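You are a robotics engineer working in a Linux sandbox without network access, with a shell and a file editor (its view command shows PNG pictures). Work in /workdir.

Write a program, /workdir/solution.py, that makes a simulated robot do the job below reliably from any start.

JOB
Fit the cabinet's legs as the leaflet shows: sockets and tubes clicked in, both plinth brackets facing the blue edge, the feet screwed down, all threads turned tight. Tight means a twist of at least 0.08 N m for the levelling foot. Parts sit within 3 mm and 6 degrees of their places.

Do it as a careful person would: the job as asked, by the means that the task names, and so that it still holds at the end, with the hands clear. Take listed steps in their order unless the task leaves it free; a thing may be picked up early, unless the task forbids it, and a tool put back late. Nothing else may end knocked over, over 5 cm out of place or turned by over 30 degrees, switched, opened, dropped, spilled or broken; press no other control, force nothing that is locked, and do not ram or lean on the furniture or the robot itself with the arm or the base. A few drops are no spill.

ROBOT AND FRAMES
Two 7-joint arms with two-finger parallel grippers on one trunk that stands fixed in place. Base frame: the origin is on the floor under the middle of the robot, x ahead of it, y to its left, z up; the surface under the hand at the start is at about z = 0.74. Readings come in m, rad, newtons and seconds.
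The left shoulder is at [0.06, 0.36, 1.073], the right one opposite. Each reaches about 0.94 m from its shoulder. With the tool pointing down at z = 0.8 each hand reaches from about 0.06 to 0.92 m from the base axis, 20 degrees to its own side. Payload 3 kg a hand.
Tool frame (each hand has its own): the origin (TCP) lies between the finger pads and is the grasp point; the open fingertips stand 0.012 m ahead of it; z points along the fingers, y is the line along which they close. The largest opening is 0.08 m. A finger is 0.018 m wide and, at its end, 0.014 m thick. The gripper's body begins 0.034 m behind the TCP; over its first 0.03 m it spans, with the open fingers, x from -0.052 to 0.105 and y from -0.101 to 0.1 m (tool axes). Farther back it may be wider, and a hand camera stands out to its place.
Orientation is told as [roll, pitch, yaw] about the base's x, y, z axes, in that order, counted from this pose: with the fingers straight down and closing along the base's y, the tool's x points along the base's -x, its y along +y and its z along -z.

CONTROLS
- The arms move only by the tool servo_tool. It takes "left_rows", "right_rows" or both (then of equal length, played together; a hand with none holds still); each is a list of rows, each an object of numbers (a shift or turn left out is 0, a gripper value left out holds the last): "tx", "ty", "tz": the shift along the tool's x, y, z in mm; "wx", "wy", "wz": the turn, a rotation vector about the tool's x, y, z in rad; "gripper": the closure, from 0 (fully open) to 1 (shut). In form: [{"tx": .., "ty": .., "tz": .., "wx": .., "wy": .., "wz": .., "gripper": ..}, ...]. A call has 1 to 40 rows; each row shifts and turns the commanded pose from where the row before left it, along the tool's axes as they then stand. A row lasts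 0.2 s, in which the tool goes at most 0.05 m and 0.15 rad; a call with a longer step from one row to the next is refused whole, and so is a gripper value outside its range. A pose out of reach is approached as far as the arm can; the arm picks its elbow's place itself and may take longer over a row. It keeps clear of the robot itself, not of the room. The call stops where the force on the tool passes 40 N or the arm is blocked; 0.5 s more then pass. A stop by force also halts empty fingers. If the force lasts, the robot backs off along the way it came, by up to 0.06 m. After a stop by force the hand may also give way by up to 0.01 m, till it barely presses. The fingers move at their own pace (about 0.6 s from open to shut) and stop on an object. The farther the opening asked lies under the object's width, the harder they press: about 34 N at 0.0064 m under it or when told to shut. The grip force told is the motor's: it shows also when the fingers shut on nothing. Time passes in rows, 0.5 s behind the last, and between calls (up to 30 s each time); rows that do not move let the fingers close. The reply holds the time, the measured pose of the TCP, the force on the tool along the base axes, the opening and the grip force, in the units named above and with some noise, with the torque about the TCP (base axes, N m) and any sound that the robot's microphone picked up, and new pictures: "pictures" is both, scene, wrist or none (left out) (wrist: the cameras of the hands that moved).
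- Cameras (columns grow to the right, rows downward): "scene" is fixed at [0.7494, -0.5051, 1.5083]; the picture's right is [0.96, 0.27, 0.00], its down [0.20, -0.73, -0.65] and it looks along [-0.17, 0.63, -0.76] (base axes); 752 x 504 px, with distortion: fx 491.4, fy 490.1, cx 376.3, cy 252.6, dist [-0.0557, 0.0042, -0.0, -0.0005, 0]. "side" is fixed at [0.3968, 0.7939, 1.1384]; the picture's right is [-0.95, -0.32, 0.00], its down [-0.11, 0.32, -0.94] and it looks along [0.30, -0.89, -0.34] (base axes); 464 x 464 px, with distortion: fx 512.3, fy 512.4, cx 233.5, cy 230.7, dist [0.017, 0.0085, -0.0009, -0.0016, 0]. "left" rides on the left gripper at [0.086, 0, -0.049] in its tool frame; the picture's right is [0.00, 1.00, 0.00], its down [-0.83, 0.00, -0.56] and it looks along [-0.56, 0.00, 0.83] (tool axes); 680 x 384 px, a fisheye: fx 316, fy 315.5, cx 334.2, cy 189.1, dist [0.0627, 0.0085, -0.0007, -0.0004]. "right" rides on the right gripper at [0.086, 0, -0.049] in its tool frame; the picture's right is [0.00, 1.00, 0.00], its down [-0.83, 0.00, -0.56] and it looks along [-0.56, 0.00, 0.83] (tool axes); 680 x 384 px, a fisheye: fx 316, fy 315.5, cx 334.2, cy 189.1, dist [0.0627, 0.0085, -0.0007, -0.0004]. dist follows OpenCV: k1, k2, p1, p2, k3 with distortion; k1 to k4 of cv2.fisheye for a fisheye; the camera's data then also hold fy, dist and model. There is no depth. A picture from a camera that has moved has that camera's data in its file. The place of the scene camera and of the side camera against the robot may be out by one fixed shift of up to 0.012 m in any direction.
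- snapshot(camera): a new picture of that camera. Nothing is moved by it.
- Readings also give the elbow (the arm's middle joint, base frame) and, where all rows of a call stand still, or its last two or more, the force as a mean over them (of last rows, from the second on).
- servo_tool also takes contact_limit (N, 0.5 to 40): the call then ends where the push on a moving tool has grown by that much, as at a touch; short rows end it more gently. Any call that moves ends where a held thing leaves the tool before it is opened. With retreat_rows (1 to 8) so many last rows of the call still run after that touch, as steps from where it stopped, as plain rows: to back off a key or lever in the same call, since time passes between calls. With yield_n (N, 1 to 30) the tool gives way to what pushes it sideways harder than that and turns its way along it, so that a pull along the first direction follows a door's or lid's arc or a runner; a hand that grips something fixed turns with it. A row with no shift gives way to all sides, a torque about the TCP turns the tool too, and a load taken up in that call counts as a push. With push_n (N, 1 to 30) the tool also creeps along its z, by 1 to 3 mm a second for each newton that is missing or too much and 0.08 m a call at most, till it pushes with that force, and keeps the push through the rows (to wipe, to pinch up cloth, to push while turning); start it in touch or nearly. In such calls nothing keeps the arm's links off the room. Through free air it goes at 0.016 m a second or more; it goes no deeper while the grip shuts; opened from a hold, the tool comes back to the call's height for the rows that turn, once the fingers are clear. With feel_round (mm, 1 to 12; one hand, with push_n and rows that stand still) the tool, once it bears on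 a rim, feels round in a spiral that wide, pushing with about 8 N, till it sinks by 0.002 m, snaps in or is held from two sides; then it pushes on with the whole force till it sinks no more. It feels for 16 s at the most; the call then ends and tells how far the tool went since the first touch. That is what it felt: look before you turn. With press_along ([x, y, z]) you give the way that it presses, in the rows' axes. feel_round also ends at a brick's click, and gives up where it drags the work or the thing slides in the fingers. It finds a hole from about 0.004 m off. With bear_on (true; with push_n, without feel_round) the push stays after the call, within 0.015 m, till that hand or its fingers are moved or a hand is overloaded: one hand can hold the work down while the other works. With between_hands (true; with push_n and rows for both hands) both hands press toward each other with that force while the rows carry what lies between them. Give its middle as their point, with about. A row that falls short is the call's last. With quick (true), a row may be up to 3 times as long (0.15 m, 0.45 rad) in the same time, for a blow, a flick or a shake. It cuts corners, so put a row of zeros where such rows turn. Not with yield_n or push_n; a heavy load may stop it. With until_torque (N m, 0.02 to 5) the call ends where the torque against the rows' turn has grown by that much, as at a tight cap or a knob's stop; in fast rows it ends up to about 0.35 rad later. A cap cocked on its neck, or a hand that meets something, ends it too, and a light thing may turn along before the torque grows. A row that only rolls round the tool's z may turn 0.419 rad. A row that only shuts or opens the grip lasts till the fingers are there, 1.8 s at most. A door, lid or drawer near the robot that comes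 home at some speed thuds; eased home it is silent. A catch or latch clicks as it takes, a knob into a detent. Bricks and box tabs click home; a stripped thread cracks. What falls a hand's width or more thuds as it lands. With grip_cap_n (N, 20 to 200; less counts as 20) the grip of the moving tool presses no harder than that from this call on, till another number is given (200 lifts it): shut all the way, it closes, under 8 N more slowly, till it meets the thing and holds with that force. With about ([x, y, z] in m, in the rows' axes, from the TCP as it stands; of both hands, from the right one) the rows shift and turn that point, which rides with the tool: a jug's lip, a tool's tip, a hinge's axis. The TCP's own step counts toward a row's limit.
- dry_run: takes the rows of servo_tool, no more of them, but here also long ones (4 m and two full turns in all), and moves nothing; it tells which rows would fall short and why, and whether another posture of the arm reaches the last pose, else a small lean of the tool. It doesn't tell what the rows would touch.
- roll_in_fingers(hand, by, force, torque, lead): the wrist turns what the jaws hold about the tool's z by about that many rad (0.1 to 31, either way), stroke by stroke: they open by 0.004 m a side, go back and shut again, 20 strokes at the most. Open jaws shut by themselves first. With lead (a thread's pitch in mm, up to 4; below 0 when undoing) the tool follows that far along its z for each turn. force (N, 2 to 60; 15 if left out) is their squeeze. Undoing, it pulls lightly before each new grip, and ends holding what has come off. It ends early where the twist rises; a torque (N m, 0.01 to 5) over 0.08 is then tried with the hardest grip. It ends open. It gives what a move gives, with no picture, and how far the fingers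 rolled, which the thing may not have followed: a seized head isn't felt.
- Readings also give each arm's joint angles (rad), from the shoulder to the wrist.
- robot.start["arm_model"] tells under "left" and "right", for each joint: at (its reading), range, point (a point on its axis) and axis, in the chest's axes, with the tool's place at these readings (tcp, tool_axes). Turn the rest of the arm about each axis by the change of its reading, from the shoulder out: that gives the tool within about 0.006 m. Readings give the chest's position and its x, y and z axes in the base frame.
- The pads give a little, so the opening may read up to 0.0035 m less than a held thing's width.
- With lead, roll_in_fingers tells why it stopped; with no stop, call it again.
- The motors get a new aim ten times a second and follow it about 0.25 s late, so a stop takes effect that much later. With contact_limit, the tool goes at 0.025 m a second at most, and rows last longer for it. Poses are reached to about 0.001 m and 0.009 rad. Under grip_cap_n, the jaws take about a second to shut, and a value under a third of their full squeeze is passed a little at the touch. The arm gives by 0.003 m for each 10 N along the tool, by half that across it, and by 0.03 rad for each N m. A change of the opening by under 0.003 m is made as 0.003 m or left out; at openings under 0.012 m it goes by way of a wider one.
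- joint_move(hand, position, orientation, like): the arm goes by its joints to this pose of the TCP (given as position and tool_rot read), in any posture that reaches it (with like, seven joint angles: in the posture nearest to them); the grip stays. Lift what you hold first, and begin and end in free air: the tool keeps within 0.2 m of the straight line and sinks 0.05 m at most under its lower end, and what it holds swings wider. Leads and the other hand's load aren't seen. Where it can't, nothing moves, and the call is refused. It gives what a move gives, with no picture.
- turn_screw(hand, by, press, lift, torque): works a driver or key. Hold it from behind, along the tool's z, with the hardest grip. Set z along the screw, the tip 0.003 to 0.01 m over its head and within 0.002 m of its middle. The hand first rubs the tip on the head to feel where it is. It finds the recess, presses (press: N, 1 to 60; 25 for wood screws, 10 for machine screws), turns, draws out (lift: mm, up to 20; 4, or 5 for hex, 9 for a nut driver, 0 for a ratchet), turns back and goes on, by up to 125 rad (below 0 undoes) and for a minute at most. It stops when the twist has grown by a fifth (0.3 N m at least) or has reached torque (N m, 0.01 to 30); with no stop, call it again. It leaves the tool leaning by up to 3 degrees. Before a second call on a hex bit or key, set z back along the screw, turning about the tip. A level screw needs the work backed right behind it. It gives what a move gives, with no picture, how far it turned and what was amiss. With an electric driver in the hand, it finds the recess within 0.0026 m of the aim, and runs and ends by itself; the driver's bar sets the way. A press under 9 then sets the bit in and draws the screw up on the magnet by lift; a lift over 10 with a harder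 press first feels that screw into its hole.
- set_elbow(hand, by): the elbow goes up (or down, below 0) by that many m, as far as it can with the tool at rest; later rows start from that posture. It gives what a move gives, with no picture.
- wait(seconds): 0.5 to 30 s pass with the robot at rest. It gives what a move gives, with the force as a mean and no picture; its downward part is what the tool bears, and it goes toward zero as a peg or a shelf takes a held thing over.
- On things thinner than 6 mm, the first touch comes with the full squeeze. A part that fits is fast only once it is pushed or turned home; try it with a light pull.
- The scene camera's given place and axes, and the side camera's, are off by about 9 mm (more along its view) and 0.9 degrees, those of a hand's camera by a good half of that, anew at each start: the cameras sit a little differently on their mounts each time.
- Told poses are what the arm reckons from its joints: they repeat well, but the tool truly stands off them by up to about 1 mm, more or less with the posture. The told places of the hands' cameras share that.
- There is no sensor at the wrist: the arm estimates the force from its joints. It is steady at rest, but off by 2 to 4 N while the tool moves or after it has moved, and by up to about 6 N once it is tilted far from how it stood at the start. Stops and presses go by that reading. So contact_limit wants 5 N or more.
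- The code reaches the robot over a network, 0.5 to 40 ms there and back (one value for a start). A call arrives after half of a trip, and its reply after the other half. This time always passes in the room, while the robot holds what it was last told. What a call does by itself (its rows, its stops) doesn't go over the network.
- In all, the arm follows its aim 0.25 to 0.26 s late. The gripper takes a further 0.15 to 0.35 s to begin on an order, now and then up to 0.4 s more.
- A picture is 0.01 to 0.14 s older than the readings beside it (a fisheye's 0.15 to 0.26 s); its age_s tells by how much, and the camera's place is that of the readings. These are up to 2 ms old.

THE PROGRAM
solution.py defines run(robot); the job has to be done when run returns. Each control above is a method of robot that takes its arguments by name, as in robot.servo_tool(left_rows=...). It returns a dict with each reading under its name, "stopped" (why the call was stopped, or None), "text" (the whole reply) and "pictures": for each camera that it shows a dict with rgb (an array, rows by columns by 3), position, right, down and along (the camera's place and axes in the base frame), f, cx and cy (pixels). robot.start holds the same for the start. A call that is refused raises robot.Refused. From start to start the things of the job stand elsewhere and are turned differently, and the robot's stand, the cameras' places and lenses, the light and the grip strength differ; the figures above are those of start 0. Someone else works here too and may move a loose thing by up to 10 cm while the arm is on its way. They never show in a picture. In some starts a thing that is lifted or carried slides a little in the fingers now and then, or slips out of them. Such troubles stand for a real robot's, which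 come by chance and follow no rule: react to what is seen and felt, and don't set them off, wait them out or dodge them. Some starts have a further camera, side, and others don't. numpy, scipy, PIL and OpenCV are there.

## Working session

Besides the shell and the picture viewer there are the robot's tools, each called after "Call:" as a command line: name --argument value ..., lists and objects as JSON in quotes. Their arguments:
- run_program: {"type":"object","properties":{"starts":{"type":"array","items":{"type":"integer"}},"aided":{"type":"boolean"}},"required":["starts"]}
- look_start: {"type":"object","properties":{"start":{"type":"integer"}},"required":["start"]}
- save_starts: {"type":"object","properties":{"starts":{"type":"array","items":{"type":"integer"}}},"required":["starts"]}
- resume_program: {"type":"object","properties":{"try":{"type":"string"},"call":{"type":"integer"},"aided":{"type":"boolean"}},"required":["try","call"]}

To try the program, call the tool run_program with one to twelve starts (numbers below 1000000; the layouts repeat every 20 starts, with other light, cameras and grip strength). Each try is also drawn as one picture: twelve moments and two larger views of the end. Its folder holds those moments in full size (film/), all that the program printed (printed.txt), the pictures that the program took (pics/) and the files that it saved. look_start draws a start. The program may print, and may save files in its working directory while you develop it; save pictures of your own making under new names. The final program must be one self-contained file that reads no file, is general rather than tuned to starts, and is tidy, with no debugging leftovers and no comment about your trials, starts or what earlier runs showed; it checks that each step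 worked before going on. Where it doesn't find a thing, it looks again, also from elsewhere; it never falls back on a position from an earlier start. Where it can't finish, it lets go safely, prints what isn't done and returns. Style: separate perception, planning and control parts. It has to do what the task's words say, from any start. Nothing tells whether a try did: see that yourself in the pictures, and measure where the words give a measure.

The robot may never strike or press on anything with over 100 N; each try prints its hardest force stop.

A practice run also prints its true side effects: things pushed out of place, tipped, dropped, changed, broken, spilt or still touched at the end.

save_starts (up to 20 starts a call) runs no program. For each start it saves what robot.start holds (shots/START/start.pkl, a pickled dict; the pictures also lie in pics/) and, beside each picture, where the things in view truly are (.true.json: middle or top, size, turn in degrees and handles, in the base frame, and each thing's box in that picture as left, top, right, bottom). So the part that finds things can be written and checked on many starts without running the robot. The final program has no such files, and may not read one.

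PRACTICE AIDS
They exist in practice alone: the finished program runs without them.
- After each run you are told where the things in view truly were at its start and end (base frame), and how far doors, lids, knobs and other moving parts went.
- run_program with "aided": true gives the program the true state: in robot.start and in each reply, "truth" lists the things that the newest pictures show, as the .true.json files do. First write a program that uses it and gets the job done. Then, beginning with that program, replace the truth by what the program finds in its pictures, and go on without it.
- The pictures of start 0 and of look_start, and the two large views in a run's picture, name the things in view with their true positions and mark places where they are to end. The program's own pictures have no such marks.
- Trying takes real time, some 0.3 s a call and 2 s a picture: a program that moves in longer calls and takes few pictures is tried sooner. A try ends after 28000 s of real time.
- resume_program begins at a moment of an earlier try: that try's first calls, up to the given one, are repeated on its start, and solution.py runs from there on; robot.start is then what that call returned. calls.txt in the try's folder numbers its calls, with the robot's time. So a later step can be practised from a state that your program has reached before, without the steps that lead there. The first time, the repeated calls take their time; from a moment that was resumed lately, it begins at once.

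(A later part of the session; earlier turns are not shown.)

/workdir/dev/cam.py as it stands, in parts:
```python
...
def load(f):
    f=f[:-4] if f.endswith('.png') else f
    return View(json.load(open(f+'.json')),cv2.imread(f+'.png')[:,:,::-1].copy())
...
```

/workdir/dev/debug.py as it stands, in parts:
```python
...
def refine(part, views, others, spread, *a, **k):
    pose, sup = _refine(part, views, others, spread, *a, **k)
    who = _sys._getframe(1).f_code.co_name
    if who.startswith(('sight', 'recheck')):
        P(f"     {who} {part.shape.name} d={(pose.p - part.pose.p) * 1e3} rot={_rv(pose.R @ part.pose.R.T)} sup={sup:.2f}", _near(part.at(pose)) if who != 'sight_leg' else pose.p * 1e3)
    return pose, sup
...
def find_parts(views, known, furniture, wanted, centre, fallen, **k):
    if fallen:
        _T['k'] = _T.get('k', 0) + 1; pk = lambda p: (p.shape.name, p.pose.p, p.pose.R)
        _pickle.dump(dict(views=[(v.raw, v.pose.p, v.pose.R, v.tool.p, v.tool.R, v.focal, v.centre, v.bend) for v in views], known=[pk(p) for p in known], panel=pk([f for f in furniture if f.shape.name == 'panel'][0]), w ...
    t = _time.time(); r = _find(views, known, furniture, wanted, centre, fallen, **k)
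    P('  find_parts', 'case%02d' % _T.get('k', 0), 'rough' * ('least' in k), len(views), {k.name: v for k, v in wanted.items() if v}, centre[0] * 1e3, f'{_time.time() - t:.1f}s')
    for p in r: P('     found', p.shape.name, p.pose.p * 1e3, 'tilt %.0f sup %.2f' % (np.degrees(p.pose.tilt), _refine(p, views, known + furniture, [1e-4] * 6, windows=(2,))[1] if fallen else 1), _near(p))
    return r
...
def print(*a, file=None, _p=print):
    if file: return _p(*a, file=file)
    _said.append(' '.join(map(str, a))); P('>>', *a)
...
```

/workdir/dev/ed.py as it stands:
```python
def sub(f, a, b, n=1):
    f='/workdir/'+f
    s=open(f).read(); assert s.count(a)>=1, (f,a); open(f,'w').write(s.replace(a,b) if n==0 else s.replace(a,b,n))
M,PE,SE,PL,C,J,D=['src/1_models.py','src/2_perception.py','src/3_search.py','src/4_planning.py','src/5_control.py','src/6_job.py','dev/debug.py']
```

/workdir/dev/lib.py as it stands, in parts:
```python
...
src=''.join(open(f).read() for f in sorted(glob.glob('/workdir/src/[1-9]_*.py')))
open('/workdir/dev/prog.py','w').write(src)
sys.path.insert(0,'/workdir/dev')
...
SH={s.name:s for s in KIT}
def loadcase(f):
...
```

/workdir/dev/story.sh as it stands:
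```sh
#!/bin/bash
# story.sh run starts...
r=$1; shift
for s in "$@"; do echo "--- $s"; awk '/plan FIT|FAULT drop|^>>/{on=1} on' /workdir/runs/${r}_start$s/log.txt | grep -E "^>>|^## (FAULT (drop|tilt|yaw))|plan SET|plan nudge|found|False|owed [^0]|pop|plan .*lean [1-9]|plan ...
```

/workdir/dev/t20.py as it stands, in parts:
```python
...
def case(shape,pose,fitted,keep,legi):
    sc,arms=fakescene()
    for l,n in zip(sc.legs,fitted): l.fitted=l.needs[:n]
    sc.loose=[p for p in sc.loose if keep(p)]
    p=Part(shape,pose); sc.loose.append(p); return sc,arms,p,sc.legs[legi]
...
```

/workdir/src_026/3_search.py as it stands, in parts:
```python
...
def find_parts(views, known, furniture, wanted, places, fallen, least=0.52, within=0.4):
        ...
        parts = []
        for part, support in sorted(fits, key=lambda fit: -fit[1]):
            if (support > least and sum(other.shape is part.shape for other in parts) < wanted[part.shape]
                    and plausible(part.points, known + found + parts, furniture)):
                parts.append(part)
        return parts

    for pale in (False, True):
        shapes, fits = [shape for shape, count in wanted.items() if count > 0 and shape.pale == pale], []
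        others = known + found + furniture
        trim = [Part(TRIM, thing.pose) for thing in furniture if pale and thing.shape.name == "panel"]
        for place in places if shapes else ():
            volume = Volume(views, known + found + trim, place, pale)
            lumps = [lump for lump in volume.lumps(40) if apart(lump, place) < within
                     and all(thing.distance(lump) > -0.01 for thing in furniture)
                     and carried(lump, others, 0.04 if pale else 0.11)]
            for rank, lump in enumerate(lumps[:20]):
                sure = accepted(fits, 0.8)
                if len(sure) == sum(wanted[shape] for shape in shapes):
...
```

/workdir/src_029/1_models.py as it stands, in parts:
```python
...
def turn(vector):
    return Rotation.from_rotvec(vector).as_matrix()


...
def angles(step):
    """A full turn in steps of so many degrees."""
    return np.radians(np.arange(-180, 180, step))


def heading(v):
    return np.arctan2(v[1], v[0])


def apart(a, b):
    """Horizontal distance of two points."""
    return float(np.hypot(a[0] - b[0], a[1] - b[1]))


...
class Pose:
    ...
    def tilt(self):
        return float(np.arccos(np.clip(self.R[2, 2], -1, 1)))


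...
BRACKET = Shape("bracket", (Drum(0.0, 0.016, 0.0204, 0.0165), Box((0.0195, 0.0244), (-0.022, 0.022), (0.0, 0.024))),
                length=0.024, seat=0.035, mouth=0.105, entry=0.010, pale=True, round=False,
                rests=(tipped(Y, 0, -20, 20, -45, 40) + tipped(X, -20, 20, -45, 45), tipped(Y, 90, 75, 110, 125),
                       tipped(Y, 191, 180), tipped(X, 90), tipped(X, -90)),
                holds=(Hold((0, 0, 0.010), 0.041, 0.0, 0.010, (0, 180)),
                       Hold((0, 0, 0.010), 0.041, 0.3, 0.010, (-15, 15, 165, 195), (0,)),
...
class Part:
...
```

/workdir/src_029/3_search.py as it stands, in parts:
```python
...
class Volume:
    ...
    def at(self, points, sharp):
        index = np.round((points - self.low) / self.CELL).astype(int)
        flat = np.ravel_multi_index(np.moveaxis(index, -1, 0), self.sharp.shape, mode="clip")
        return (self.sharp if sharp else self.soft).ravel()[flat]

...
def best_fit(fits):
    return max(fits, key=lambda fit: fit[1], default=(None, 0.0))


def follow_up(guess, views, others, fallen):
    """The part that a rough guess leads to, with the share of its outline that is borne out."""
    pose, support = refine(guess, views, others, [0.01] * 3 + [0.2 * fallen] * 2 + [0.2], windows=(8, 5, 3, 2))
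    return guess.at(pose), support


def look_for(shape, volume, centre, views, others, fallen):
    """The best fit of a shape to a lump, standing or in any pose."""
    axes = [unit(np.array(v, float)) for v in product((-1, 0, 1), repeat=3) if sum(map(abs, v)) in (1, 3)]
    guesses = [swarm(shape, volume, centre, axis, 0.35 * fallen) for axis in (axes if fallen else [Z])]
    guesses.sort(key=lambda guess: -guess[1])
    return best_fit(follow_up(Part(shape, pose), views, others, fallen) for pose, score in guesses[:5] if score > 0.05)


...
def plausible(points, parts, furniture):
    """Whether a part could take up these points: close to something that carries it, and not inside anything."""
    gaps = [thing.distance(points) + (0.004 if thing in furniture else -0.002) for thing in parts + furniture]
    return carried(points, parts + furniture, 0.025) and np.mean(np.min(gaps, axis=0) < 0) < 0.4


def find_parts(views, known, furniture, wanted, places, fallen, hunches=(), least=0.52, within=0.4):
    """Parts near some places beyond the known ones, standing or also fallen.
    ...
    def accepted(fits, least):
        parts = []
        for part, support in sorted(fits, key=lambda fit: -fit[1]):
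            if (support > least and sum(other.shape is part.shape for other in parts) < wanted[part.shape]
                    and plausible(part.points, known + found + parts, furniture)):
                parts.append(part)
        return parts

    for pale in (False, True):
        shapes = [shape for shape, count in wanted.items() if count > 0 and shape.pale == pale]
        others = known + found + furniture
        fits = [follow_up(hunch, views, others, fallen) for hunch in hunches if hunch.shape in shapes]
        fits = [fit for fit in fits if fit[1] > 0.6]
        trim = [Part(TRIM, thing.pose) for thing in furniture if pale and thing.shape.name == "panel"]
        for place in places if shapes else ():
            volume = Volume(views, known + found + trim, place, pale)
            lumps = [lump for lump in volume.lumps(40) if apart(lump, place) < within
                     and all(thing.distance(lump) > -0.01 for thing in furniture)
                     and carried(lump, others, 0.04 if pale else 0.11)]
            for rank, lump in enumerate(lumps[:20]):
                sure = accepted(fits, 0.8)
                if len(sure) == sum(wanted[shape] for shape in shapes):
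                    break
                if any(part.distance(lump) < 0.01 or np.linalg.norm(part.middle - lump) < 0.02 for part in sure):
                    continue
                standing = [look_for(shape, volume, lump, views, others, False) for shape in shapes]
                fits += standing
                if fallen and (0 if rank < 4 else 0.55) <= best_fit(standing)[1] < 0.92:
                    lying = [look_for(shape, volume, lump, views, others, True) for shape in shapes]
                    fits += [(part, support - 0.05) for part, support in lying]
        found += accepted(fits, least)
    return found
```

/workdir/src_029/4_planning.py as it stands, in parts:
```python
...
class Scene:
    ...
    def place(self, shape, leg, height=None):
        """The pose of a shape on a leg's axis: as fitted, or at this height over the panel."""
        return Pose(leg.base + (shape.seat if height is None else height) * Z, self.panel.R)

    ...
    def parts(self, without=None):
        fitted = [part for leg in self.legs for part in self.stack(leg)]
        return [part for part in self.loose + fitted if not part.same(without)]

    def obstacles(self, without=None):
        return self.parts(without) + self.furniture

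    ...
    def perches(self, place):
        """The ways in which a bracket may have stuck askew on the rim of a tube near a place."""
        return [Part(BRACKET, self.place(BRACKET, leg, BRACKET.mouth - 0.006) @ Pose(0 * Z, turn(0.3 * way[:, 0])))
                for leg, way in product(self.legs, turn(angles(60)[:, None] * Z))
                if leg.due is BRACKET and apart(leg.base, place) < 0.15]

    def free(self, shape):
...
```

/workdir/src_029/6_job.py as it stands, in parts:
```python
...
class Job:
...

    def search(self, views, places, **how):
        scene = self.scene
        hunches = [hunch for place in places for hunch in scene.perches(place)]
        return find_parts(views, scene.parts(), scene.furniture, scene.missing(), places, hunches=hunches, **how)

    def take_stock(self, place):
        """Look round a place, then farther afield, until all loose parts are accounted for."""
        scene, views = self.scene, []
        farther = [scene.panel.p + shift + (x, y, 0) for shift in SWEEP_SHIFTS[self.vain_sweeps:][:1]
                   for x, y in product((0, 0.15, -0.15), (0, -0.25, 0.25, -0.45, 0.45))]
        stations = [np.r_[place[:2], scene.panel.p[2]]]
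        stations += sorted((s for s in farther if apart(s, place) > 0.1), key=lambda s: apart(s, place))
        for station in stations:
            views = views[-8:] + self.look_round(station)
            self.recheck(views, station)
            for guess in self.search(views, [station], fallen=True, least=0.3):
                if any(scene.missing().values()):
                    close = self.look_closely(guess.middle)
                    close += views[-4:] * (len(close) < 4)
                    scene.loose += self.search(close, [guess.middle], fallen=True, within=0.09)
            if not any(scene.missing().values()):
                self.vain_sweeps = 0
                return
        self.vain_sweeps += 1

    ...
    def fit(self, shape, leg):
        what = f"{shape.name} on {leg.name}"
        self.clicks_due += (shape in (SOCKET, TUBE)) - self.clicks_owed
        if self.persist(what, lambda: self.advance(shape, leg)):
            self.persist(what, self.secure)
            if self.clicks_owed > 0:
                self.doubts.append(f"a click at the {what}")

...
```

```bash
cd /workdir; W=150 dev/story.sh 031 137 | head -50; echo; grep -n "FAULT\|^>>\|== fit" runs/031_start137/log.txt | cut -c1-120 | head -40
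```

```text
--- 137
## FAULT drop socket 4
>> socket on leg 3: the part slipped out of the fingers
     found socket [577.  225.6 762.1] tilt 0 sup 0.75 true-fit [-1.  -1.6  0.4] tilt 4 yaw -91.0
     found socket [577.4 224.3 762.9] tilt 4 sup 0.89 true-fit [-1.2 -1.9 -0.4] tilt 4 yaw -91.0
  plan FIT take a socket 3.8s right [577.2 225.9 786.4] tilt 4 lean 4 skew 0 w 40 
## FAULT drop tube 2
>> tube on leg 2: the part slipped out of the fingers
     found tube [716.3 354.7 758. ] tilt 0 sup 0.95 true-fit [-1.3 -1.7 -0. ] tilt 0 yaw -90.0
     found tube [716.1 355.  757.9] tilt 0 sup 0.93 true-fit [-1.1 -2.   0.1] tilt 0 yaw -90.0
>> bracket on leg 1: the bracket is not seen on leg 1
  plan FIT take a bracket 0.2s right [578.4 -47.2 885.7] tilt 20 lean 20 skew 0 w 41 
## FAULT drop bracket 2
>> bracket on leg 1: the part slipped out of the fingers
     found bracket [575.  -49.4 811.1] tilt 0 sup 0.84 true-fit [-3.  -1.6 -0.1] tilt 0 yaw -89.0
     found bracket [572.2 -46.  813.8] tilt 0 sup 0.42 true-fit [-0.2 -5.  -2.8] tilt 0 yaw -89.0
     found bracket [858.4 147.6 789.4] tilt 73 sup 0.35 true-fit [-67.  149.4 -22.9] tilt 0 yaw -90.0
     entered bracket n=3 sup=0.60 over seat [ 1.6 -0.1 23.6] yaw 0.3 true-fit [-4.3 -1.1 -1.4] tilt 5 yaw -90.0
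  plan nudge turn the bracket [ 7.   8.1 -0. ] 2.0s left gap 0.0 lean 15 y.along 0.05
     entered bracket n=3 sup=0.60 over seat [ 1.5 -0.4 24.1] yaw -13.8 true-fit [-4.3 -0.8 -1.9] tilt 5 yaw -104.0
  plan nudge turn the bracket [  5.7 -10.6  -0. ] 4.9s right gap 0.0 lean 15 y.along 0.00
     entered bracket n=3 sup=0.63 over seat [ 0.8 -0.4 24.7] yaw -0.1 true-fit [-3.6 -0.7 -2.4] tilt 6 yaw -89.0
  plan nudge turn the bracket [ 7.  -8.1 -0. ] 2.1s right gap 0.0 lean 15 y.along -0.05
     entered bracket n=3 sup=0.60 over seat [ 0.7 -0.4 25.3] yaw 7.0 true-fit [-3.4 -0.7 -2. ] tilt 5 yaw -81.0
  plan nudge turn the bracket [ 4.6  7.1 -0. ] 2.2s right gap 0.0 lean 15 y.along -0.01
     entered bracket n=3 sup=0.62 over seat [ 1.  -0.7 24.2] yaw 1.8 true-fit [-3.8 -1.4 -1.9] tilt 6 yaw -88.0
  plan nudge turn the bracket [ 6.8  8.3 -0. ] 4.6s left gap 0.0 lean 15 y.along 0.08
     entered bracket n=3 sup=0.63 over seat [ 1.6 -0.7 24. ] yaw -13.2 true-fit [-4.3 -0.4 -0.7] tilt 5 yaw -104.0
  plan nudge turn the bracket [  5.6 -10.2  -0. ] 5.2s right gap 0.0 lean 15 y.along 0.00
     entered bracket n=3 sup=0.48 over seat [ 0.4 -0.3 23.6] yaw -1.2 true-fit [-3.2 -0.8 -1.3] tilt 6 yaw -84.0
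  plan nudge turn the bracket [ 6.9 -8.2 -0. ] 2.2s right gap 0.0 lean 15 y.along -0.07
     entered bracket n=3 sup=0.62 over seat [ 1.  -0.2 24.4] yaw 9.5 true-fit [-3.8 -1.9 -1.1] tilt 5 yaw -79.0
  plan nudge turn the bracket [ 5.   8.3 -0. ] 2.2s right gap 0.0 lean 15 y.along -0.01
     entered bracket n=3 sup=0.59 over seat [ 1.  -0.6 25. ] yaw 2.2 true-fit [-3.7 -1.5 -2.7] tilt 6 yaw -88.0
>> bracket on leg 1: the bracket does not lie square
     found bracket [788.3 -73.3 817.9] tilt 137 sup 0.43 true-fit [-207.2   24.6   13.8] tilt 0 yaw -89.0
     entered bracket n=3 sup=0.61 over seat [ 1.8 -0.3 23.6] yaw 2.8 true-fit [-4.6 -1.8 -1.3] tilt 6 yaw -88.0
  plan nudge turn the bracket [ 6.7  8.4 -0. ] 1.9s left gap 0.0 lean 15 y.along 0.09
     entered bracket n=3 sup=0.60 over seat [ 1.2 -0.7 23.9] yaw -12.5 true-fit [-4.  -0.4 -1.6] tilt 6 yaw -105.0
  plan nudge turn the bracket [ 5.5 -9.9 -0. ] 4.0s right gap 0.0 lean 15 y.along 0.00
     entered bracket n=3 sup=0.60 over seat [ 0.8 -0.4 25. ] yaw -1.0 true-fit [-3.6 -0.8 -2.7] tilt 5 yaw -89.0
  plan nudge turn the bracket [ 6.9 -8.2 -0. ] 2.1s right gap 0.0 lean 15 y.along -0.06
     entered bracket n=3 sup=0.61 over seat [ 0.6 -0.1 25.4] yaw 7.6 true-fit [-3.4 -1.  -2.1] tilt 5 yaw -81.0
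  plan nudge turn the bracket [ 4.7  7.3 -0. ] 1.9s right gap 0.0 lean 15 y.along -0.01
     entered bracket n=3 sup=0.60 over seat [ 1.5 -0.6 24.3] yaw 5.3 true-fit [-4.2 -1.5 -2. ] tilt 6 yaw -84.0
  plan nudge turn the bracket [ 4.2  6.2 -0. ] 2.0s right gap 0.0 lean 15 y.along -0.01
     entered bracket n=3 sup=0.65 over seat [ 1.  -0.7 24.2] yaw -3.0 true-fit [-3.7 -0.5 -0.9] tilt 5 yaw -93.0
  plan nudge turn the bracket [ 6.6 -8.4 -0. ] 1.9s right gap 0.0 lean 15 y.along -0.10
     entered bracket n=3 sup=0.61 over seat [ 0.8 -0.1 24.6] yaw 10.4 true-fit [-3.6 -2.  -1.3] tilt 5 yaw -78.0
  plan nudge turn the bracket [ 5.1  8.8 -0. ] 2.0s right gap 0.0 lean 15 y.along -0.01

42:## FAULT drop socket 4
46:>> socket on leg 3: the part slipped out of the fingers
90:== fit socket leg 3 True owed 0 calls 82 t 187.9
112:== fit socket leg 1 True owed 0 calls 99 t 230.0
134:== fit socket leg 2 True owed 0 calls 116 t 268.7
156:== fit socket leg 4 True owed 0 calls 133 t 308.4
166:## FAULT slide [-0.6  0.   2. ] [ 0.  -4.8  0. ]
180:== fit tube leg 3 True owed 0 calls 151 t 350.5
204:== fit tube leg 4 True owed 0 calls 170 t 404.9
226:== fit tube leg 1 True owed 0 calls 187 t 457.1
234:## FAULT drop tube 2
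238:>> tube on leg 2: the part slipped out of the fingers
275:== fit tube leg 2 True owed 0 calls 232 t 536.2
285:## FAULT cock 126 18
291:>> bracket on leg 1: the bracket is not seen on leg 1
308:## FAULT drop bracket 2
312:>> bracket on leg 1: the part slipped out of the fingers
527:>> bracket on leg 1: the bracket does not lie square
705:>> bracket on leg 1: the bracket does not lie square
912:>> bracket on leg 1: the bracket does not lie square
913:== fit bracket leg 1 False owed 0 calls 968 t 2211.5
930:>> bracket on leg 2: no way to take a bracket
937:>> bracket on leg 2: no way to take a bracket
944:>> bracket on leg 2: no way to take a bracket
945:== fit bracket leg 2 False owed 0 calls 1001 t 2283.5
1045:>> bracket on leg 1: the bracket does not lie square
```

```bash
cd /workdir; L=runs/031_start136/log.txt; n=$(grep -n "the bracket is not seen on leg 2" $L | head -1 | cut -d: -f1); sed -n "$((n-26)),$((n+3))p" $L | cut -c1-200
```

```text
  find_parts case11 rough 4 {'bracket': 1, 'foot': 1} [ 644.4 -104.4  773.7] 7.0s
     found foot [642.9 -98.3 785.3] tilt 91 sup 0.82 true-fit [2.5 0.9 2.1] tilt 91 yaw -127.0
     found bracket [ 722.9 -217.6  756. ] tilt 0 sup 0.93 true-fit [ 1.1 -0.4  2. ] tilt 0 yaw -39.0
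 842.8 r move<look_round        p=[ 671.8 -108.2  923.9] r=[  0.   -1.6 -69.8] F=[-0.6 -2.1  3.4] g=80.1/0 q=[-0.7  0.5  1.   1.3]   PIC
 845.1 r move<look_round        p=[ 682.4 -123.   924.6] r=[  0.1   6.9 -29.4] F=[ 0.8 -1.  -0.5] g=80.1/0 q=[-0.6  0.5  1.1  0.6]   PIC
 847.5 r move<look_round        p=[ 649.3 -125.3  922.1] r=[ 0.  -7.7 10.4] F=[-1.7  0.4  0.3] g=80.1/0 q=[-0.5  0.3  0.7  0. ]   PIC
 849.8 r move<look_round        p=[ 679.7 -115.1  924.9] r=[ 0.2  7.  50.8] F=[-1.2 -0.5  0. ] g=80.1/0 q=[-0.4  0.2  1.1 -0.6]   PIC
 852.1 r move<look_round        p=[ 676.4 -134.1  923.6] r=[-0.1 -1.3 91.1] F=[-0.8 -1.8  0.6] g=80.1/0 q=[-0.2  0.2  0.9 -1.4]   PIC
  find_parts case12  5 {'bracket': 1, 'foot': 1} [ 673.5 -120.9  784.9] 6.6s
     found foot [643.4 -98.  784. ] tilt 90 sup 0.68 true-fit [2.1 0.6 2.9] tilt 91 yaw -127.0
     found bracket [ 723.2 -217.4  755.4] tilt 0 sup 0.92 true-fit [ 0.8 -0.6  2.6] tilt 0 yaw -39.0
  plan FIT take a bracket 4.4s right [ 723.2 -217.4  767.4] tilt 0 lean 0 skew 0 w 41 
 860.7 r move<approach          p=[ 725.5 -216.9  835. ] r=[ 0.2 -0.4 65.7] F=[ 0.  -0.6 -0.4] g=55.0/0 q=[-0.3  0.3  0.8 -1.1]   PIC
     sight_part bracket d=[ 0.1 -0.2  0. ] rot=[ 0.   0.  -0.3] sup=0.78 true-fit [ 0.8 -0.5  2.6] tilt 0 yaw -39.0
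 861.6 r settle_at<approach     p=[ 725.7 -217.3  820.4] r=[-0.1  0.2 65.2] F=[ 0.2 -0.1  0. ] g=55.0/0 q=[-0.3  0.3  0.8 -1.1]   
 864.1 r creep<approach         p=[ 725.7 -217.4  775.3] r=[-0.1  0.2 65.2] F=[ 0.2 -0.9  0.9] g=55.0/0 q=[-0.3  0.3  0.7 -1.1]   
 865.9 r close_on<pick          p=[ 725.7 -217.3  775.5] r=[-0.1  0.2 65.2] F=[ 0.1 -0.9  0.9] g=39.2/41 q=[-0.3  0.3  0.7 -1.1]   
## FAULT slide [ 0.3  0.  -2. ] [0.  0.3 0. ]
 871.7 r carry<transfer         p=[575.1 149.  962.2] r=[ 0.1  0.4 14.9] F=[-1.  -2.   2.5] g=39.2/41 q=[-0.4  0.3  1.1  0.4]   PIC
     sight_hold bracket d=[2.5 0.3 0.4] rot=[0.1 0.4 0.3] sup=0.61 true-fit [-2.4 -0.   4.5] tilt 0 yaw -90.0 0.5s
## FAULT cock -96 20
 873.7 r settle_at<transfer     p=[565.8 150.4 907.4] r=[ -7.2 -18.1  15.8] F=[-1.2 -0.9 -0.1] g=39.2/41 q=[-0.6  0.1  0.7  0.5]   
 876.5 r creep<transfer         p=[566.5 150.7 894.4] r=[ -7.5 -18.2  15.5] F=[-1.8 -1.9  1.1] g=39.2/41 q=[-0.6  0.1  0.6  0.6]  stopped in row 11 (right hand): the force on the tool changed by as mu
 877.4 r set_gap<let_go         p=[566.5 150.7 894.4] r=[ -7.5 -18.2  15.5] F=[-1.7 -1.7  1.1] g=55.0/0 q=[-0.6  0.1  0.6  0.6]   
 878.9 r let_go<transfer        p=[546.6 153.1 950.5] r=[ -7.5 -18.2  15.5] F=[-0.7 -0.2 -2.3] g=55.0/0 q=[-0.6  0.1  0.7  0.6] thud, thud  PIC
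     find_on_leg sup 0.32
>> bracket on leg 2: the bracket is not seen on leg 2
 880.6 r set_gap<release        p=[546.7 153.2 950.4] r=[ -7.5 -18.2  15.5] F=[-0.7 -0.1 -2.4] g=70.2/0 q=[-0.6  0.1  0.7  0.6]   
 882.9 r creep<release          p=[532.6 155.1 989. ] r=[ -7.5 -18.2  15.5] F=[-0.3 -1.9  0.2] g=70.2/0 q=[-0.7  0.   0.8  0.6]   
 887.2 r park<make_way          p=[ 441.4 -479.5 1073.9] r=[ 0.   0.  -0.1] F=[-2.  -1.8  2.9] g=80.1/0 q=[-1.  -0.7  1.3  0.3]   
```

```bash
cd /workdir; sed -n 284,372p runs/031_start137/log.txt | grep -v "move<look_round" | sed 's/q=\[[^]]*\]//' | cut -c1-190
```

```text
     sight_hold bracket d=[ 0.3  0.3 -0.2] rot=[ 0.  -0.6  0.6] sup=0.70 true-fit [-4.2 -1.6  0.6] tilt 0 yaw -89.0 0.5s
## FAULT cock 126 18
 555.9 r settle_at<transfer     p=[579.8 -47.4 908.5] r=[-11.   15.4  -1.8] F=[-0.6 -0.4  0.1] g=39.2/49    
 559.1 r creep<transfer         p=[580.  -47.  892.8] r=[-11.2  15.8  -1.9] F=[-0.9 -0.7 -1.1] g=39.2/49   stopped in row 14 (right hand): the force on the tool changed by as much as was ask
 560.5 r set_gap<let_go         p=[580.1 -47.  892.8] r=[-11.2  15.8  -1.9] F=[-0.6 -0.3 -1.2] g=55.1/0    
 562.0 r let_go<transfer        p=[596.4 -36.1 949.3] r=[-11.2  15.8  -1.9] F=[-1.5 -0.4 -1.8] g=55.1/0    PIC
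     find_on_leg sup 0.43
>> bracket on leg 1: the bracket is not seen on leg 1
 563.9 r set_gap<release        p=[596.3 -35.9 949.2] r=[-11.2  15.8  -2.2] F=[-1.1 -0.6 -1.6] g=70.3/0    
 566.2 r creep<release          p=[606.8 -27.8 987. ] r=[-11.2  15.8  -2.2] F=[-0.2 -1.6 -1.6] g=70.3/0    
     recheck foot d=[-0.  -0.4 -0.1] rot=[0. 0. 0.] sup=0.93 true-fit [-1.  -0.9 -0.4] tilt 0 yaw -90.0
     recheck foot d=[ 0.2 -0.5 -0.2] rot=[0. 0. 0.] sup=0.97 true-fit [-1.2 -0.6 -0.1] tilt 0 yaw -90.0
     recheck bracket d=[-1.3 -0.5  0.1] rot=[0.2 1.2 0. ] sup=0.93 true-fit [-2.4 -0.8  1.3] tilt 19 yaw -88.0
  find_parts case05 rough 4 {} [598.3 -34.7 775.7] 0.0s
  plan FIT take a bracket 0.2s right [578.4 -47.2 885.7] tilt 20 lean 20 skew 0 w 41 
 581.0 r move<approach          p=[595.8 -36.2 948.4] r=[-10.6  16.3  -1.2] F=[-0.1 -0.2 -2.2] g=55.1/0    PIC
     sight_part bracket d=[-0.2  0.3 -0.4] rot=[-0.5  0.1 -0.6] sup=0.91 true-fit [-2.3 -1.1  1.7] tilt 19 yaw -88.0
 582.2 r settle_at<approach     p=[591.7 -38.1 933.4] r=[-11.8  16.6  -2.4] F=[ 0.3 -1.1 -0.2] g=55.1/0    
 584.7 r creep<approach         p=[578.6 -46.4 891.5] r=[-11.5  16.2  -2.3] F=[-0.6 -1.3 -1.4] g=55.1/0    
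 586.4 r close_on<pick          p=[578.7 -46.8 891.7] r=[-11.6  16.2  -2.3] F=[-0.8 -1.6 -1.5] g=39.2/49    
## FAULT drop bracket 2
 588.7 r lead_in<transfer       p=[578.8 -47.8 936.6] r=[-7.6 10.9 -1. ] F=[-0.1 -0.6 -1.2] g=49.2/0    
 590.3 r lead_in<transfer       p=[578.8 -47.7 936.6] r=[-7.6 10.9 -1. ] F=[-0.1 -0.6 -1.2] g=0.0/38    
## truth [([0.788, 0.308, 0.77], 0, -90.0), ([0.572, -0.051, 0.823], 0, -89.0)]
>> bracket on leg 1: the part slipped out of the fingers
 591.7 r set_gap<release        p=[578.8 -47.7 936.6] r=[-7.6 10.9 -1. ] F=[-0.1 -0.6 -1.2] g=45.1/0    
 594.0 r creep<release          p=[586.5 -43.3 975.6] r=[-7.6 10.9 -1. ] F=[-0.6 -0.5 -1.6] g=45.1/0    
     recheck foot d=[-0.5  0.5  0.3] rot=[0. 0. 0.] sup=0.92 true-fit [-0.5 -1.4 -0.7] tilt 0 yaw -90.0
     recheck foot d=[-0.6  0.5  0.3] rot=[0. 0. 0.] sup=0.91 true-fit [-0.6 -1.1 -0.4] tilt 0 yaw -90.0
  find_parts case06 rough 4 {'bracket': 1} [580.7 -46.3 775.7] 8.1s
  find_parts case07 rough 8 {'bracket': 1} [516.1  51.  775.7] 11.5s
     found bracket [575.  -49.4 811.1] tilt 0 sup 0.84 true-fit [-3.  -1.6 -0.1] tilt 0 yaw -89.0
  find_parts case08  5 {'bracket': 1} [575.  -49.4 823.1] 1.4s
  find_parts case09 rough 11 {'bracket': 1} [666.1  51.  775.7] 10.6s
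     recheck foot d=[ 0.5 -0.3 -0.2] rot=[0. 0. 0.] sup=0.92 true-fit [-1.  -1.1 -0.4] tilt 0 yaw -90.0
     recheck foot d=[ 0.  -0.3 -0.1] rot=[0. 0. 0.] sup=0.88 true-fit [-0.8 -1.1 -0.3] tilt 0 yaw -90.0
     recheck foot d=[ 0.3 -0.2 -0.1] rot=[0. 0. 0.] sup=0.93 true-fit [-0.9 -1.  -0.2] tilt 0 yaw -90.0
     recheck foot d=[-0.2 -0.1 -0. ] rot=[0. 0. 0.] sup=0.92 true-fit [-0.7 -1.3 -0.5] tilt 0 yaw -90.0
  find_parts case10 rough 11 {'bracket': 1} [ 516.1 -199.   775.7] 10.6s
     found bracket [572.2 -46.  813.8] tilt 0 sup 0.42 true-fit [-0.2 -5.  -2.8] tilt 0 yaw -89.0
  find_parts case11  6 {'bracket': 1} [572.2 -46.  825.8] 3.9s
     recheck foot d=[ 0.  -0.1  0.3] rot=[0. 0. 0.] sup=0.87 true-fit [-1.  -1.1 -0.7] tilt 0 yaw -90.0
     recheck foot d=[-0.1  0.2  0.1] rot=[0. 0. 0.] sup=0.93 true-fit [-0.7 -1.2 -0.4] tilt 0 yaw -90.0
     recheck foot d=[-0.1 -0.   0.1] rot=[0. 0. 0.] sup=0.92 true-fit [-0.9 -0.9 -0.4] tilt 0 yaw -90.0
     recheck foot d=[ 0.  -0.1  0.2] rot=[0. 0. 0.] sup=0.96 true-fit [-0.8 -1.2 -0.7] tilt 0 yaw -90.0
  find_parts case12 rough 12 {'bracket': 1} [ 666.1 -199.   775.7] 11.3s
  find_parts case13 rough 9 {'bracket': 1} [816.1  51.  775.7] 1.3s
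     recheck foot d=[ 0.2  0.  -0. ] rot=[0. 0. 0.] sup=0.94 true-fit [-0.8 -1.2 -0.4] tilt 0 yaw -90.0
     recheck foot d=[ 0.2 -0.1  0. ] rot=[0. 0. 0.] sup=0.90 true-fit [-1.1 -0.9 -0.4] tilt 0 yaw -90.0
  find_parts case14 rough 11 {'bracket': 1} [ 816.1 -199.   775.7] 5.3s
 744.5 r park<make_way          p=[ 438.8 -481.5 1071.7] r=[-0.2  0.   0.1] F=[-0.3 -1.4  0.2] g=79.9/0    
  find_parts case15 rough 11 {'bracket': 1} [516.1 301.  775.7] 1.4s
     recheck bracket d=[ 0.4 -0.2 -0.3] rot=[0.  0.  0.1] sup=0.92 true-fit [-3.3 -1.1  0.4] tilt 0 yaw -90.0
```

```bash
cd /workdir/dev; cat > /tmp/e.py <<'EOF'
import sys; sys.path.insert(0,'/workdir/dev')
from ed import *
sub(PL,'''        """The ways in which a bracket may have stuck askew on the rim of a tube near a place."""
        return [Part(BRACKET, self.place(BRACKET, leg, BRACKET.mouth - 0.006) @ Pose(0 * Z, turn(0.3 * way[:, 0])))
                for leg, way in product(self.legs, turn(angles(60)[:, None] * Z))
                if leg.due is BRACKET and apart(leg.base, place) < 0.15]
''','''        """How a bracket may have fallen onto a leg near a place: down to the collar, or askew on the tube's rim."""
        spins = turn(angles(30)[:, None] * Z)
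        poses = [Pose(BRACKET.seat * Z, spin) for spin in spins]
        poses += [Pose((BRACKET.mouth - 0.006) * Z, turn(0.3 * spin[:, 0])) for spin in spins[::2]]
        return [Part(BRACKET, self.place(BRACKET, leg, 0.0) @ pose) for leg, pose in product(self.legs, poses)
                if leg.due is BRACKET and apart(leg.base, place) < 0.15]
''')
EOF
python3 /tmp/e.py; cat > t36.py <<'EOF'
from lib import *
from multiprocessing import Pool
def one(f):
    c=pickle.load(open(f,'rb'))
    if not c['wanted'].get('bracket') or not c['views']: return None
    V,sc,c=loadcase(f); t=time.time()
    F=[follow_up(h,V,sc.obstacles(),True) for h in sc.perches(c['centre'][0])]
    if not F: return None
    b=best_fit(F)
    return b[1],f"{f[14:]} n={len(V)} sups {np.sort([x[1] for x in F])[::-1][:3]} at {(b[0].pose.p)*1e3} tilt {np.degrees(b[0].pose.tilt):.0f} yaw {np.degrees(heading(b[0].pose.R[:,0])):.0f} {time.time()-t:.1f}s"
if __name__=='__main__':
    fs=sorted(glob.glob('/workdir/runs/02[0-7]*/case*.pkl')+glob.glob('/workdir/runs/03[01]*/case*.pkl')+glob.glob('/workdir/runs/028*/case[0-9][05].pkl'))
    with Pool(2) as p: o=[x for x in p.map(one,fs,1) if x]
    print(len(o)); print('\n'.join(s for v,s in o if v>.42))
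EOF
OMP_NUM_THREADS=1 timeout 560 python3 t36.py | cut -c1-150 | head -60
```

```text
multiprocessing.pool.RemoteTraceback: 
"""
Traceback (most recent call last):
  File "/workdir/dev/t36.py", line 4, in one
    c=pickle.load(open(f,'rb'))
EOFError: Ran out of input
"""

The above exception was the direct cause of the following exception:

Traceback (most recent call last):
  File "/workdir/dev/t36.py", line 13, in <module>
    with Pool(2) as p: o=[x for x in p.map(one,fs,1) if x]
                                     ~~~~~^^^^^^^^^^
EOFError: Ran out of input
```

```bash
cd /workdir/dev; for f in ../runs/030*/case*.pkl; do python3 -c "import pickle,sys; pickle.load(open('$f','rb'))" 2>/dev/null || { echo "truncated $f"; rm $f; }; done; OMP_NUM_THREADS=1 timeout 520 python3 t36.py | cut -c1-150 | head -60
```

```text
truncated ../runs/030_start135/case09.pkl
truncated ../runs/030_start136/case07.pkl
truncated ../runs/030_start137/case05.pkl
truncated ../runs/030_start138/case07.pkl
42
025_start111/case06.pkl n=5 sups [0.52 0.4  0.35] at [573.18 -57.   878.49] tilt 15 yaw 179 2.0s
028_start132/case05.pkl n=5 sups [0.79 0.79 0.45] at [575.25 -49.82 873.12] tilt 17 yaw 180 2.1s
028_start132/case70.pkl n=5 sups [0.55 0.41 0.4 ] at [575.47 -49.92 810.76] tilt 4 yaw 177 2.3s
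028_start132/case75.pkl n=4 sups [0.62 0.42 0.38] at [575.68 -49.28 811.46] tilt 4 yaw 178 1.7s
028_start132/case85.pkl n=5 sups [0.58 0.42 0.37] at [575.08 -50.36 812.02] tilt 2 yaw 177 1.8s
028_start132/case90.pkl n=5 sups [0.5  0.42 0.36] at [575.05 -49.5  812.93] tilt 5 yaw 176 2.0s
028_start132/case95.pkl n=4 sups [0.65 0.46 0.42] at [575.22 -49.71 811.69] tilt 1 yaw 178 1.6s
031_start135/case09.pkl n=4 sups [0.92 0.92 0.38] at [574.4  -49.33 875.56] tilt 19 yaw 179 1.7s
031_start135/case10.pkl n=5 sups [0.82 0.82 0.45] at [574.58 -49.17 875.51] tilt 20 yaw 179 2.0s
031_start136/case91.pkl n=5 sups [0.49 0.45 0.41] at [575.25 150.2  802.33] tilt 16 yaw 86 1.9s
031_start137/case06.pkl n=4 sups [0.8  0.46 0.44] at [575.35 -49.31 811.01] tilt 0 yaw -179 1.6s
031_start137/case07.pkl n=8 sups [0.83 0.42 0.42] at [575.03 -49.36 811.04] tilt 0 yaw -179 6.7s
031_start137/case08.pkl n=5 sups [0.8  0.41 0.39] at [574.68 -49.35 811.  ] tilt 1 yaw -179 2.3s
031_start137/case09.pkl n=11 sups [0.83 0.42 0.42] at [574.98 -49.36 811.13] tilt 0 yaw -179 8.9s
031_start137/case11.pkl n=6 sups [0.83 0.41 0.41] at [575.46 -49.04 811.37] tilt 0 yaw -179 2.4s
031_start137/case25.pkl n=4 sups [0.66 0.35 0.35] at [575.87 -49.03 811.37] tilt 1 yaw -180 1.5s
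031_start137/case40.pkl n=4 sups [0.72 0.43 0.42] at [576.33 -48.7  811.04] tilt 1 yaw -180 1.5s
031_start137/case61.pkl n=4 sups [0.72 0.49 0.42] at [576.43 -49.27 811.37] tilt 1 yaw 179 1.6s
031_start137/case66.pkl n=4 sups [0.74 0.38 0.35] at [576.52 -49.79 810.99] tilt 1 yaw -176 1.5s
031_start137/case67.pkl n=5 sups [0.68 0.67 0.65] at [576.48 -49.87 810.88] tilt 14 yaw -126 1.7s
```

```bash
cd /workdir/dev; cat > t38.py <<'EOF'
import glob,re,numpy as np
tot=miss=0
for R in sorted(glob.glob('/workdir/runs/02[3-8]*')+glob.glob('/workdir/runs/03[01]*')):
    L=[l for l in open(R+'/log.txt') if 'find_parts' in l or l.strip().startswith('found')]
    blocks=[]
    for l in L:
        if 'find_parts' in l: blocks.append([l])
        else: blocks[-1].append(l)
    for i,b in enumerate(blocks):
        if 'rough' not in b[0]: continue
        for g in b[1:]:
            m=re.search(r'found (\w+) .*sup (\S+) true-fit \[(.*?)\]',g)
            if not m: continue
            if np.linalg.norm(np.array(m[3].split(),float))>8: continue
            tot+=1; got=False; j=i+1
            while j<len(blocks) and 'rough' not in blocks[j][0]:
                got|=any(m[1] in x for x in blocks[j][1:]); j+=1
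            if not got: miss+=1; print(R[-12:],b[0].split()[1],g.strip()[:110])
print(tot,miss)
EOF
python3 t38.py | tail -30
```

```text
025_start112 case85 found bracket [ 732.4 -161.5  766. ] tilt 24 sup 0.84 true-fit [-2.2  0.7  1.1] tilt 23 yaw -90.0
025_start112 case87 found bracket [ 732.3 -161.4  765.7] tilt 24 sup 0.81 true-fit [-2.1  0.5  1.4] tilt 23 yaw -90.0
025_start112 case89 found bracket [ 732.2 -161.3  765.7] tilt 24 sup 0.82 true-fit [-2.   0.6  1.3] tilt 23 yaw -90.0
027_start127 case09 found bracket [552.  326.  796.6] tilt 90 sup 0.74 true-fit [ 1.5 -0.7 -2.5] tilt 90 yaw -74.0
027_start127 case11 found bracket [552.  326.2 795.6] tilt 90 sup 0.69 true-fit [ 1.6 -0.9 -1.6] tilt 90 yaw -74.0
027_start129 case03 found bracket [ 700.  -154.4  768.2] tilt 24 sup 0.83 true-fit [-3.2  1.9 -1.2] tilt 23 yaw -96.0
027_start129 case05 found bracket [ 700.4 -154.5  768.7] tilt 25 sup 0.81 true-fit [-3.4  2.  -1.6] tilt 23 yaw -96.0
028_start132 case08 found bracket [575.6 -49.6 873.2] tilt 18 sup 0.69 true-fit [-1.9 -1.5 -0.6] tilt 18 yaw -89.0
028_start132 case119 found bracket [579.8 -33.9 826. ] tilt 79 sup 0.60 true-fit [-1.1 -4.8 -5.2] tilt 0 yaw -106.0
031_start137 case07 found bracket [575.  -49.4 811.1] tilt 0 sup 0.84 true-fit [-3.  -1.6 -0.1] tilt 0 yaw -89.0
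031_start137 case10 found bracket [572.2 -46.  813.8] tilt 0 sup 0.42 true-fit [-0.2 -5.  -2.8] tilt 0 yaw -89.0
250 11
```

```bash
cd /workdir/dev; cat > /tmp/e.py <<'EOF'
import sys; sys.path.insert(0,'/workdir/dev')
from ed import *
sub(SE,'''    """The part that a rough guess leads to, with the share of its outline that is borne out."""
    pose, support = refine(guess, views, others, [0.01] * 3 + [0.2 * fallen] * 2 + [0.2], windows=(8, 5, 3, 2))
    return guess.at(pose), support
''','''    """The part that a rough guess leads to and the share of its outline borne out, less a little if it may tilt."""
    pose, support = refine(guess, views, others, [0.01] * 3 + [0.2 * fallen] * 2 + [0.2], windows=(8, 5, 3, 2))
    return guess.at(pose), support - 0.05 * fallen
''')
sub(SE,'''        shapes = [shape for shape, count in wanted.items() if count > 0 and shape.pale == pale]
        others = known + found + furniture
        fits = [follow_up(hunch, views, others, fallen) for hunch in hunches if hunch.shape in shapes]
        fits = [fit for fit in fits if fit[1] > 0.6]
''','''        shapes, fits = [shape for shape, count in wanted.items() if count > 0 and shape.pale == pale], []
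        others = known + found + furniture
''')
sub(SE,'''                    lying = [look_for(shape, volume, lump, views, others, True) for shape in shapes]
                    fits += [(part, support - 0.05) for part, support in lying]
        found += accepted(fits, least)
''','''                    fits += [look_for(shape, volume, lump, views, others, True) for shape in shapes]
        followed = [follow_up(hunch, views, others, not hunch.upright) for hunch in hunches if hunch.shape in shapes]
        found += accepted(fits + [fit for fit in followed if fit[1] > 0.6], least)
''')
sub(J,'''    def search(self, views, places, **how):
        scene = self.scene
        hunches = [hunch for place in places for hunch in scene.perches(place)]
''','''    def search(self, views, places, hunches=(), **how):
        scene = self.scene
''')
sub(J,'''fallen=True, least=0.3):''','''scene.perches(station), fallen=True, least=0.3):''')
sub(J,'''self.search(close, [guess.middle], fallen=True, within=0.09)''','''self.search(close, [guess.middle], [guess], fallen=True, within=0.09)''')
EOF
python3 /tmp/e.py; awk 'length>120' ../src/*.py; sed -n '/^def find_parts/,$p' ../src/3_search.py
cat > t39.py <<'EOF'
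from lib import *
from multiprocessing import Pool
def one(f):
    c=pickle.load(open(f,'rb'))
    if 'least' not in c['k'] or not any(c['wanted'].values()): return
    k=int(re.search(r'case(\d+)',f)[1]); f2=re.sub(r'case\d+','case%02d'%(k+1),f)
    if not os.path.exists(f2): return
    c2=pickle.load(open(f2,'rb'))
    if 'within' not in c2['k'] or not c['truth']: return
    L=open(os.path.dirname(f)+'/log.txt').read().split('\n'); i=[j for j,l in enumerate(L) if 'find_parts case%02d '%(k+1) in l][0]
    if 'found' in L[i+1]: return
    V,sc,c=loadcase(f); W={SH[n]:v for n,v in c['wanted'].items()}
    G=find_parts(V,sc.parts(),sc.furniture,W,c['centre'],True,hunches=sc.perches(c['centre'][0]),least=.3)
    V2,sc2,c2=loadcase(f2); G=[g for g in G if np.linalg.norm(g.middle-c2['centre'][0])<.03]
    if not G: return
    p,s=follow_up(G[0],V2,sc2.obstacles(),not G[0].upright)
    err=min([np.linalg.norm(np.array(t['centre'])-p.middle) for t in c['truth']+c2['truth'] if p.shape.name in t['name']] or [9])
    return f"{f[14:]} {p.shape.name} close {s:.2f} n={len(V2)} err {err*1e3:.0f} plaus {plausible(p.points,sc2.parts(),sc2.furniture)}"
if __name__=='__main__':
    fs=sorted(glob.glob('/workdir/runs/02[57]*/case*.pkl')+glob.glob('/workdir/runs/031*/case*.pkl'))
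    with Pool(2) as p:
        for o in p.imap(one,fs):
            if o: print(o,flush=True)
EOF
OMP_NUM_THREADS=1 timeout 560 python3 t39.py > /tmp/t39.txt; sort -k4 -r /tmp/t39.txt | head -30; wc -l /tmp/t39.txt
```

```text
def find_parts(views, known, furniture, wanted, places, fallen, hunches=(), least=0.52, within=0.4):
    """Parts near some places beyond the known ones, standing or also fallen.

    wanted counts the missing ones. The hunches are tried even where no lump shows.
    """
    found = []

    def accepted(fits, least):
        parts = []
        for part, support in sorted(fits, key=lambda fit: -fit[1]):
            if (support > least and sum(other.shape is part.shape for other in parts) < wanted[part.shape]
                    and plausible(part.points, known + found + parts, furniture)):
                parts.append(part)
        return parts

    for pale in (False, True):
        shapes, fits = [shape for shape, count in wanted.items() if count > 0 and shape.pale == pale], []
        others = known + found + furniture
        trim = [Part(TRIM, thing.pose) for thing in furniture if pale and thing.shape.name == "panel"]
        for place in places if shapes else ():
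            volume = Volume(views, known + found + trim, place, pale)
            lumps = [lump for lump in volume.lumps(40) if apart(lump, place) < within
                     and all(thing.distance(lump) > -0.01 for thing in furniture)
                     and carried(lump, others, 0.04 if pale else 0.11)]
            for rank, lump in enumerate(lumps[:20]):
                sure = accepted(fits, 0.8)
                if len(sure) == sum(wanted[shape] for shape in shapes):
                    break
                if any(part.distance(lump) < 0.01 or np.linalg.norm(part.middle - lump) < 0.02 for part in sure):
                    continue
                standing = [look_for(shape, volume, lump, views, others, False) for shape in shapes]
                fits += standing
                if fallen and (0 if rank < 4 else 0.55) <= best_fit(standing)[1] < 0.92:
                    fits += [look_for(shape, volume, lump, views, others, True) for shape in shapes]
        followed = [follow_up(hunch, views, others, not hunch.upright) for hunch in hunches if hunch.shape in shapes]
        found += accepted(fits + [fit for fit in followed if fit[1] > 0.6], least)
    return found
025_start112/case89.pkl bracket close 0.86 n=5 err 3 plaus True
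025_start112/case85.pkl bracket close 0.85 n=5 err 3 plaus True
025_start112/case87.pkl bracket close 0.84 n=5 err 3 plaus True
031_start137/case10.pkl bracket close 0.82 n=6 err 4 plaus True
031_start137/case07.pkl bracket close 0.80 n=5 err 3 plaus True
027_start127/case11.pkl bracket close 0.68 n=5 err 3 plaus True
027_start127/case09.pkl bracket close 0.67 n=5 err 3 plaus True
027_start129/case05.pkl bracket close 0.64 n=5 err 5 plaus True
027_start129/case03.pkl bracket close 0.63 n=5 err 5 plaus True
025_start112/case83.pkl bracket close 0.58 n=5 err 8 plaus True
031_start136/case64.pkl bracket close 0.52 n=4 err 302 plaus True
031_start136/case19.pkl bracket close 0.42 n=5 err 305 plaus False
025_start109/case02.pkl bracket close 0.42 n=4 err 269 plaus True
031_start136/case72.pkl bracket close 0.35 n=7 err 302 plaus True
031_start136/case24.pkl bracket close 0.27 n=4 err 314 plaus True
031_start137/case47.pkl bracket close 0.25 n=7 err 377 plaus True
031_start137/case43.pkl bracket close 0.23 n=7 err 341 plaus True
031_start136/case15.pkl bracket close 0.22 n=7 err 229 plaus True
031_start136/case60.pkl bracket close 0.22 n=4 err 299 plaus True
031_start136/case101.pkl bracket close 0.21 n=7 err 332 plaus True
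027_start112/case05.pkl foot close 0.19 n=6 err 72 plaus True
031_start136/case93.pkl bracket close 0.18 n=7 err 327 plaus True
027_start128/case09.pkl foot close 0.16 n=6 err 61 plaus True
031_start137/case29.pkl bracket close 0.13 n=4 err 207 plaus True
031_start137/case54.pkl bracket close 0.10 n=5 err 383 plaus True
031_start136/case56.pkl bracket close 0.10 n=5 err 321 plaus True
031_start136/case47.pkl bracket close 0.10 n=4 err 307 plaus True
031_start136/case49.pkl bracket close 0.08 n=5 err 655 plaus True
031_start137/case51.pkl bracket close 0.08 n=5 err 311 plaus True
027_start112/case40.pkl foot close 0.07 n=5 err 94 plaus True
35 /tmp/t39.txt
```

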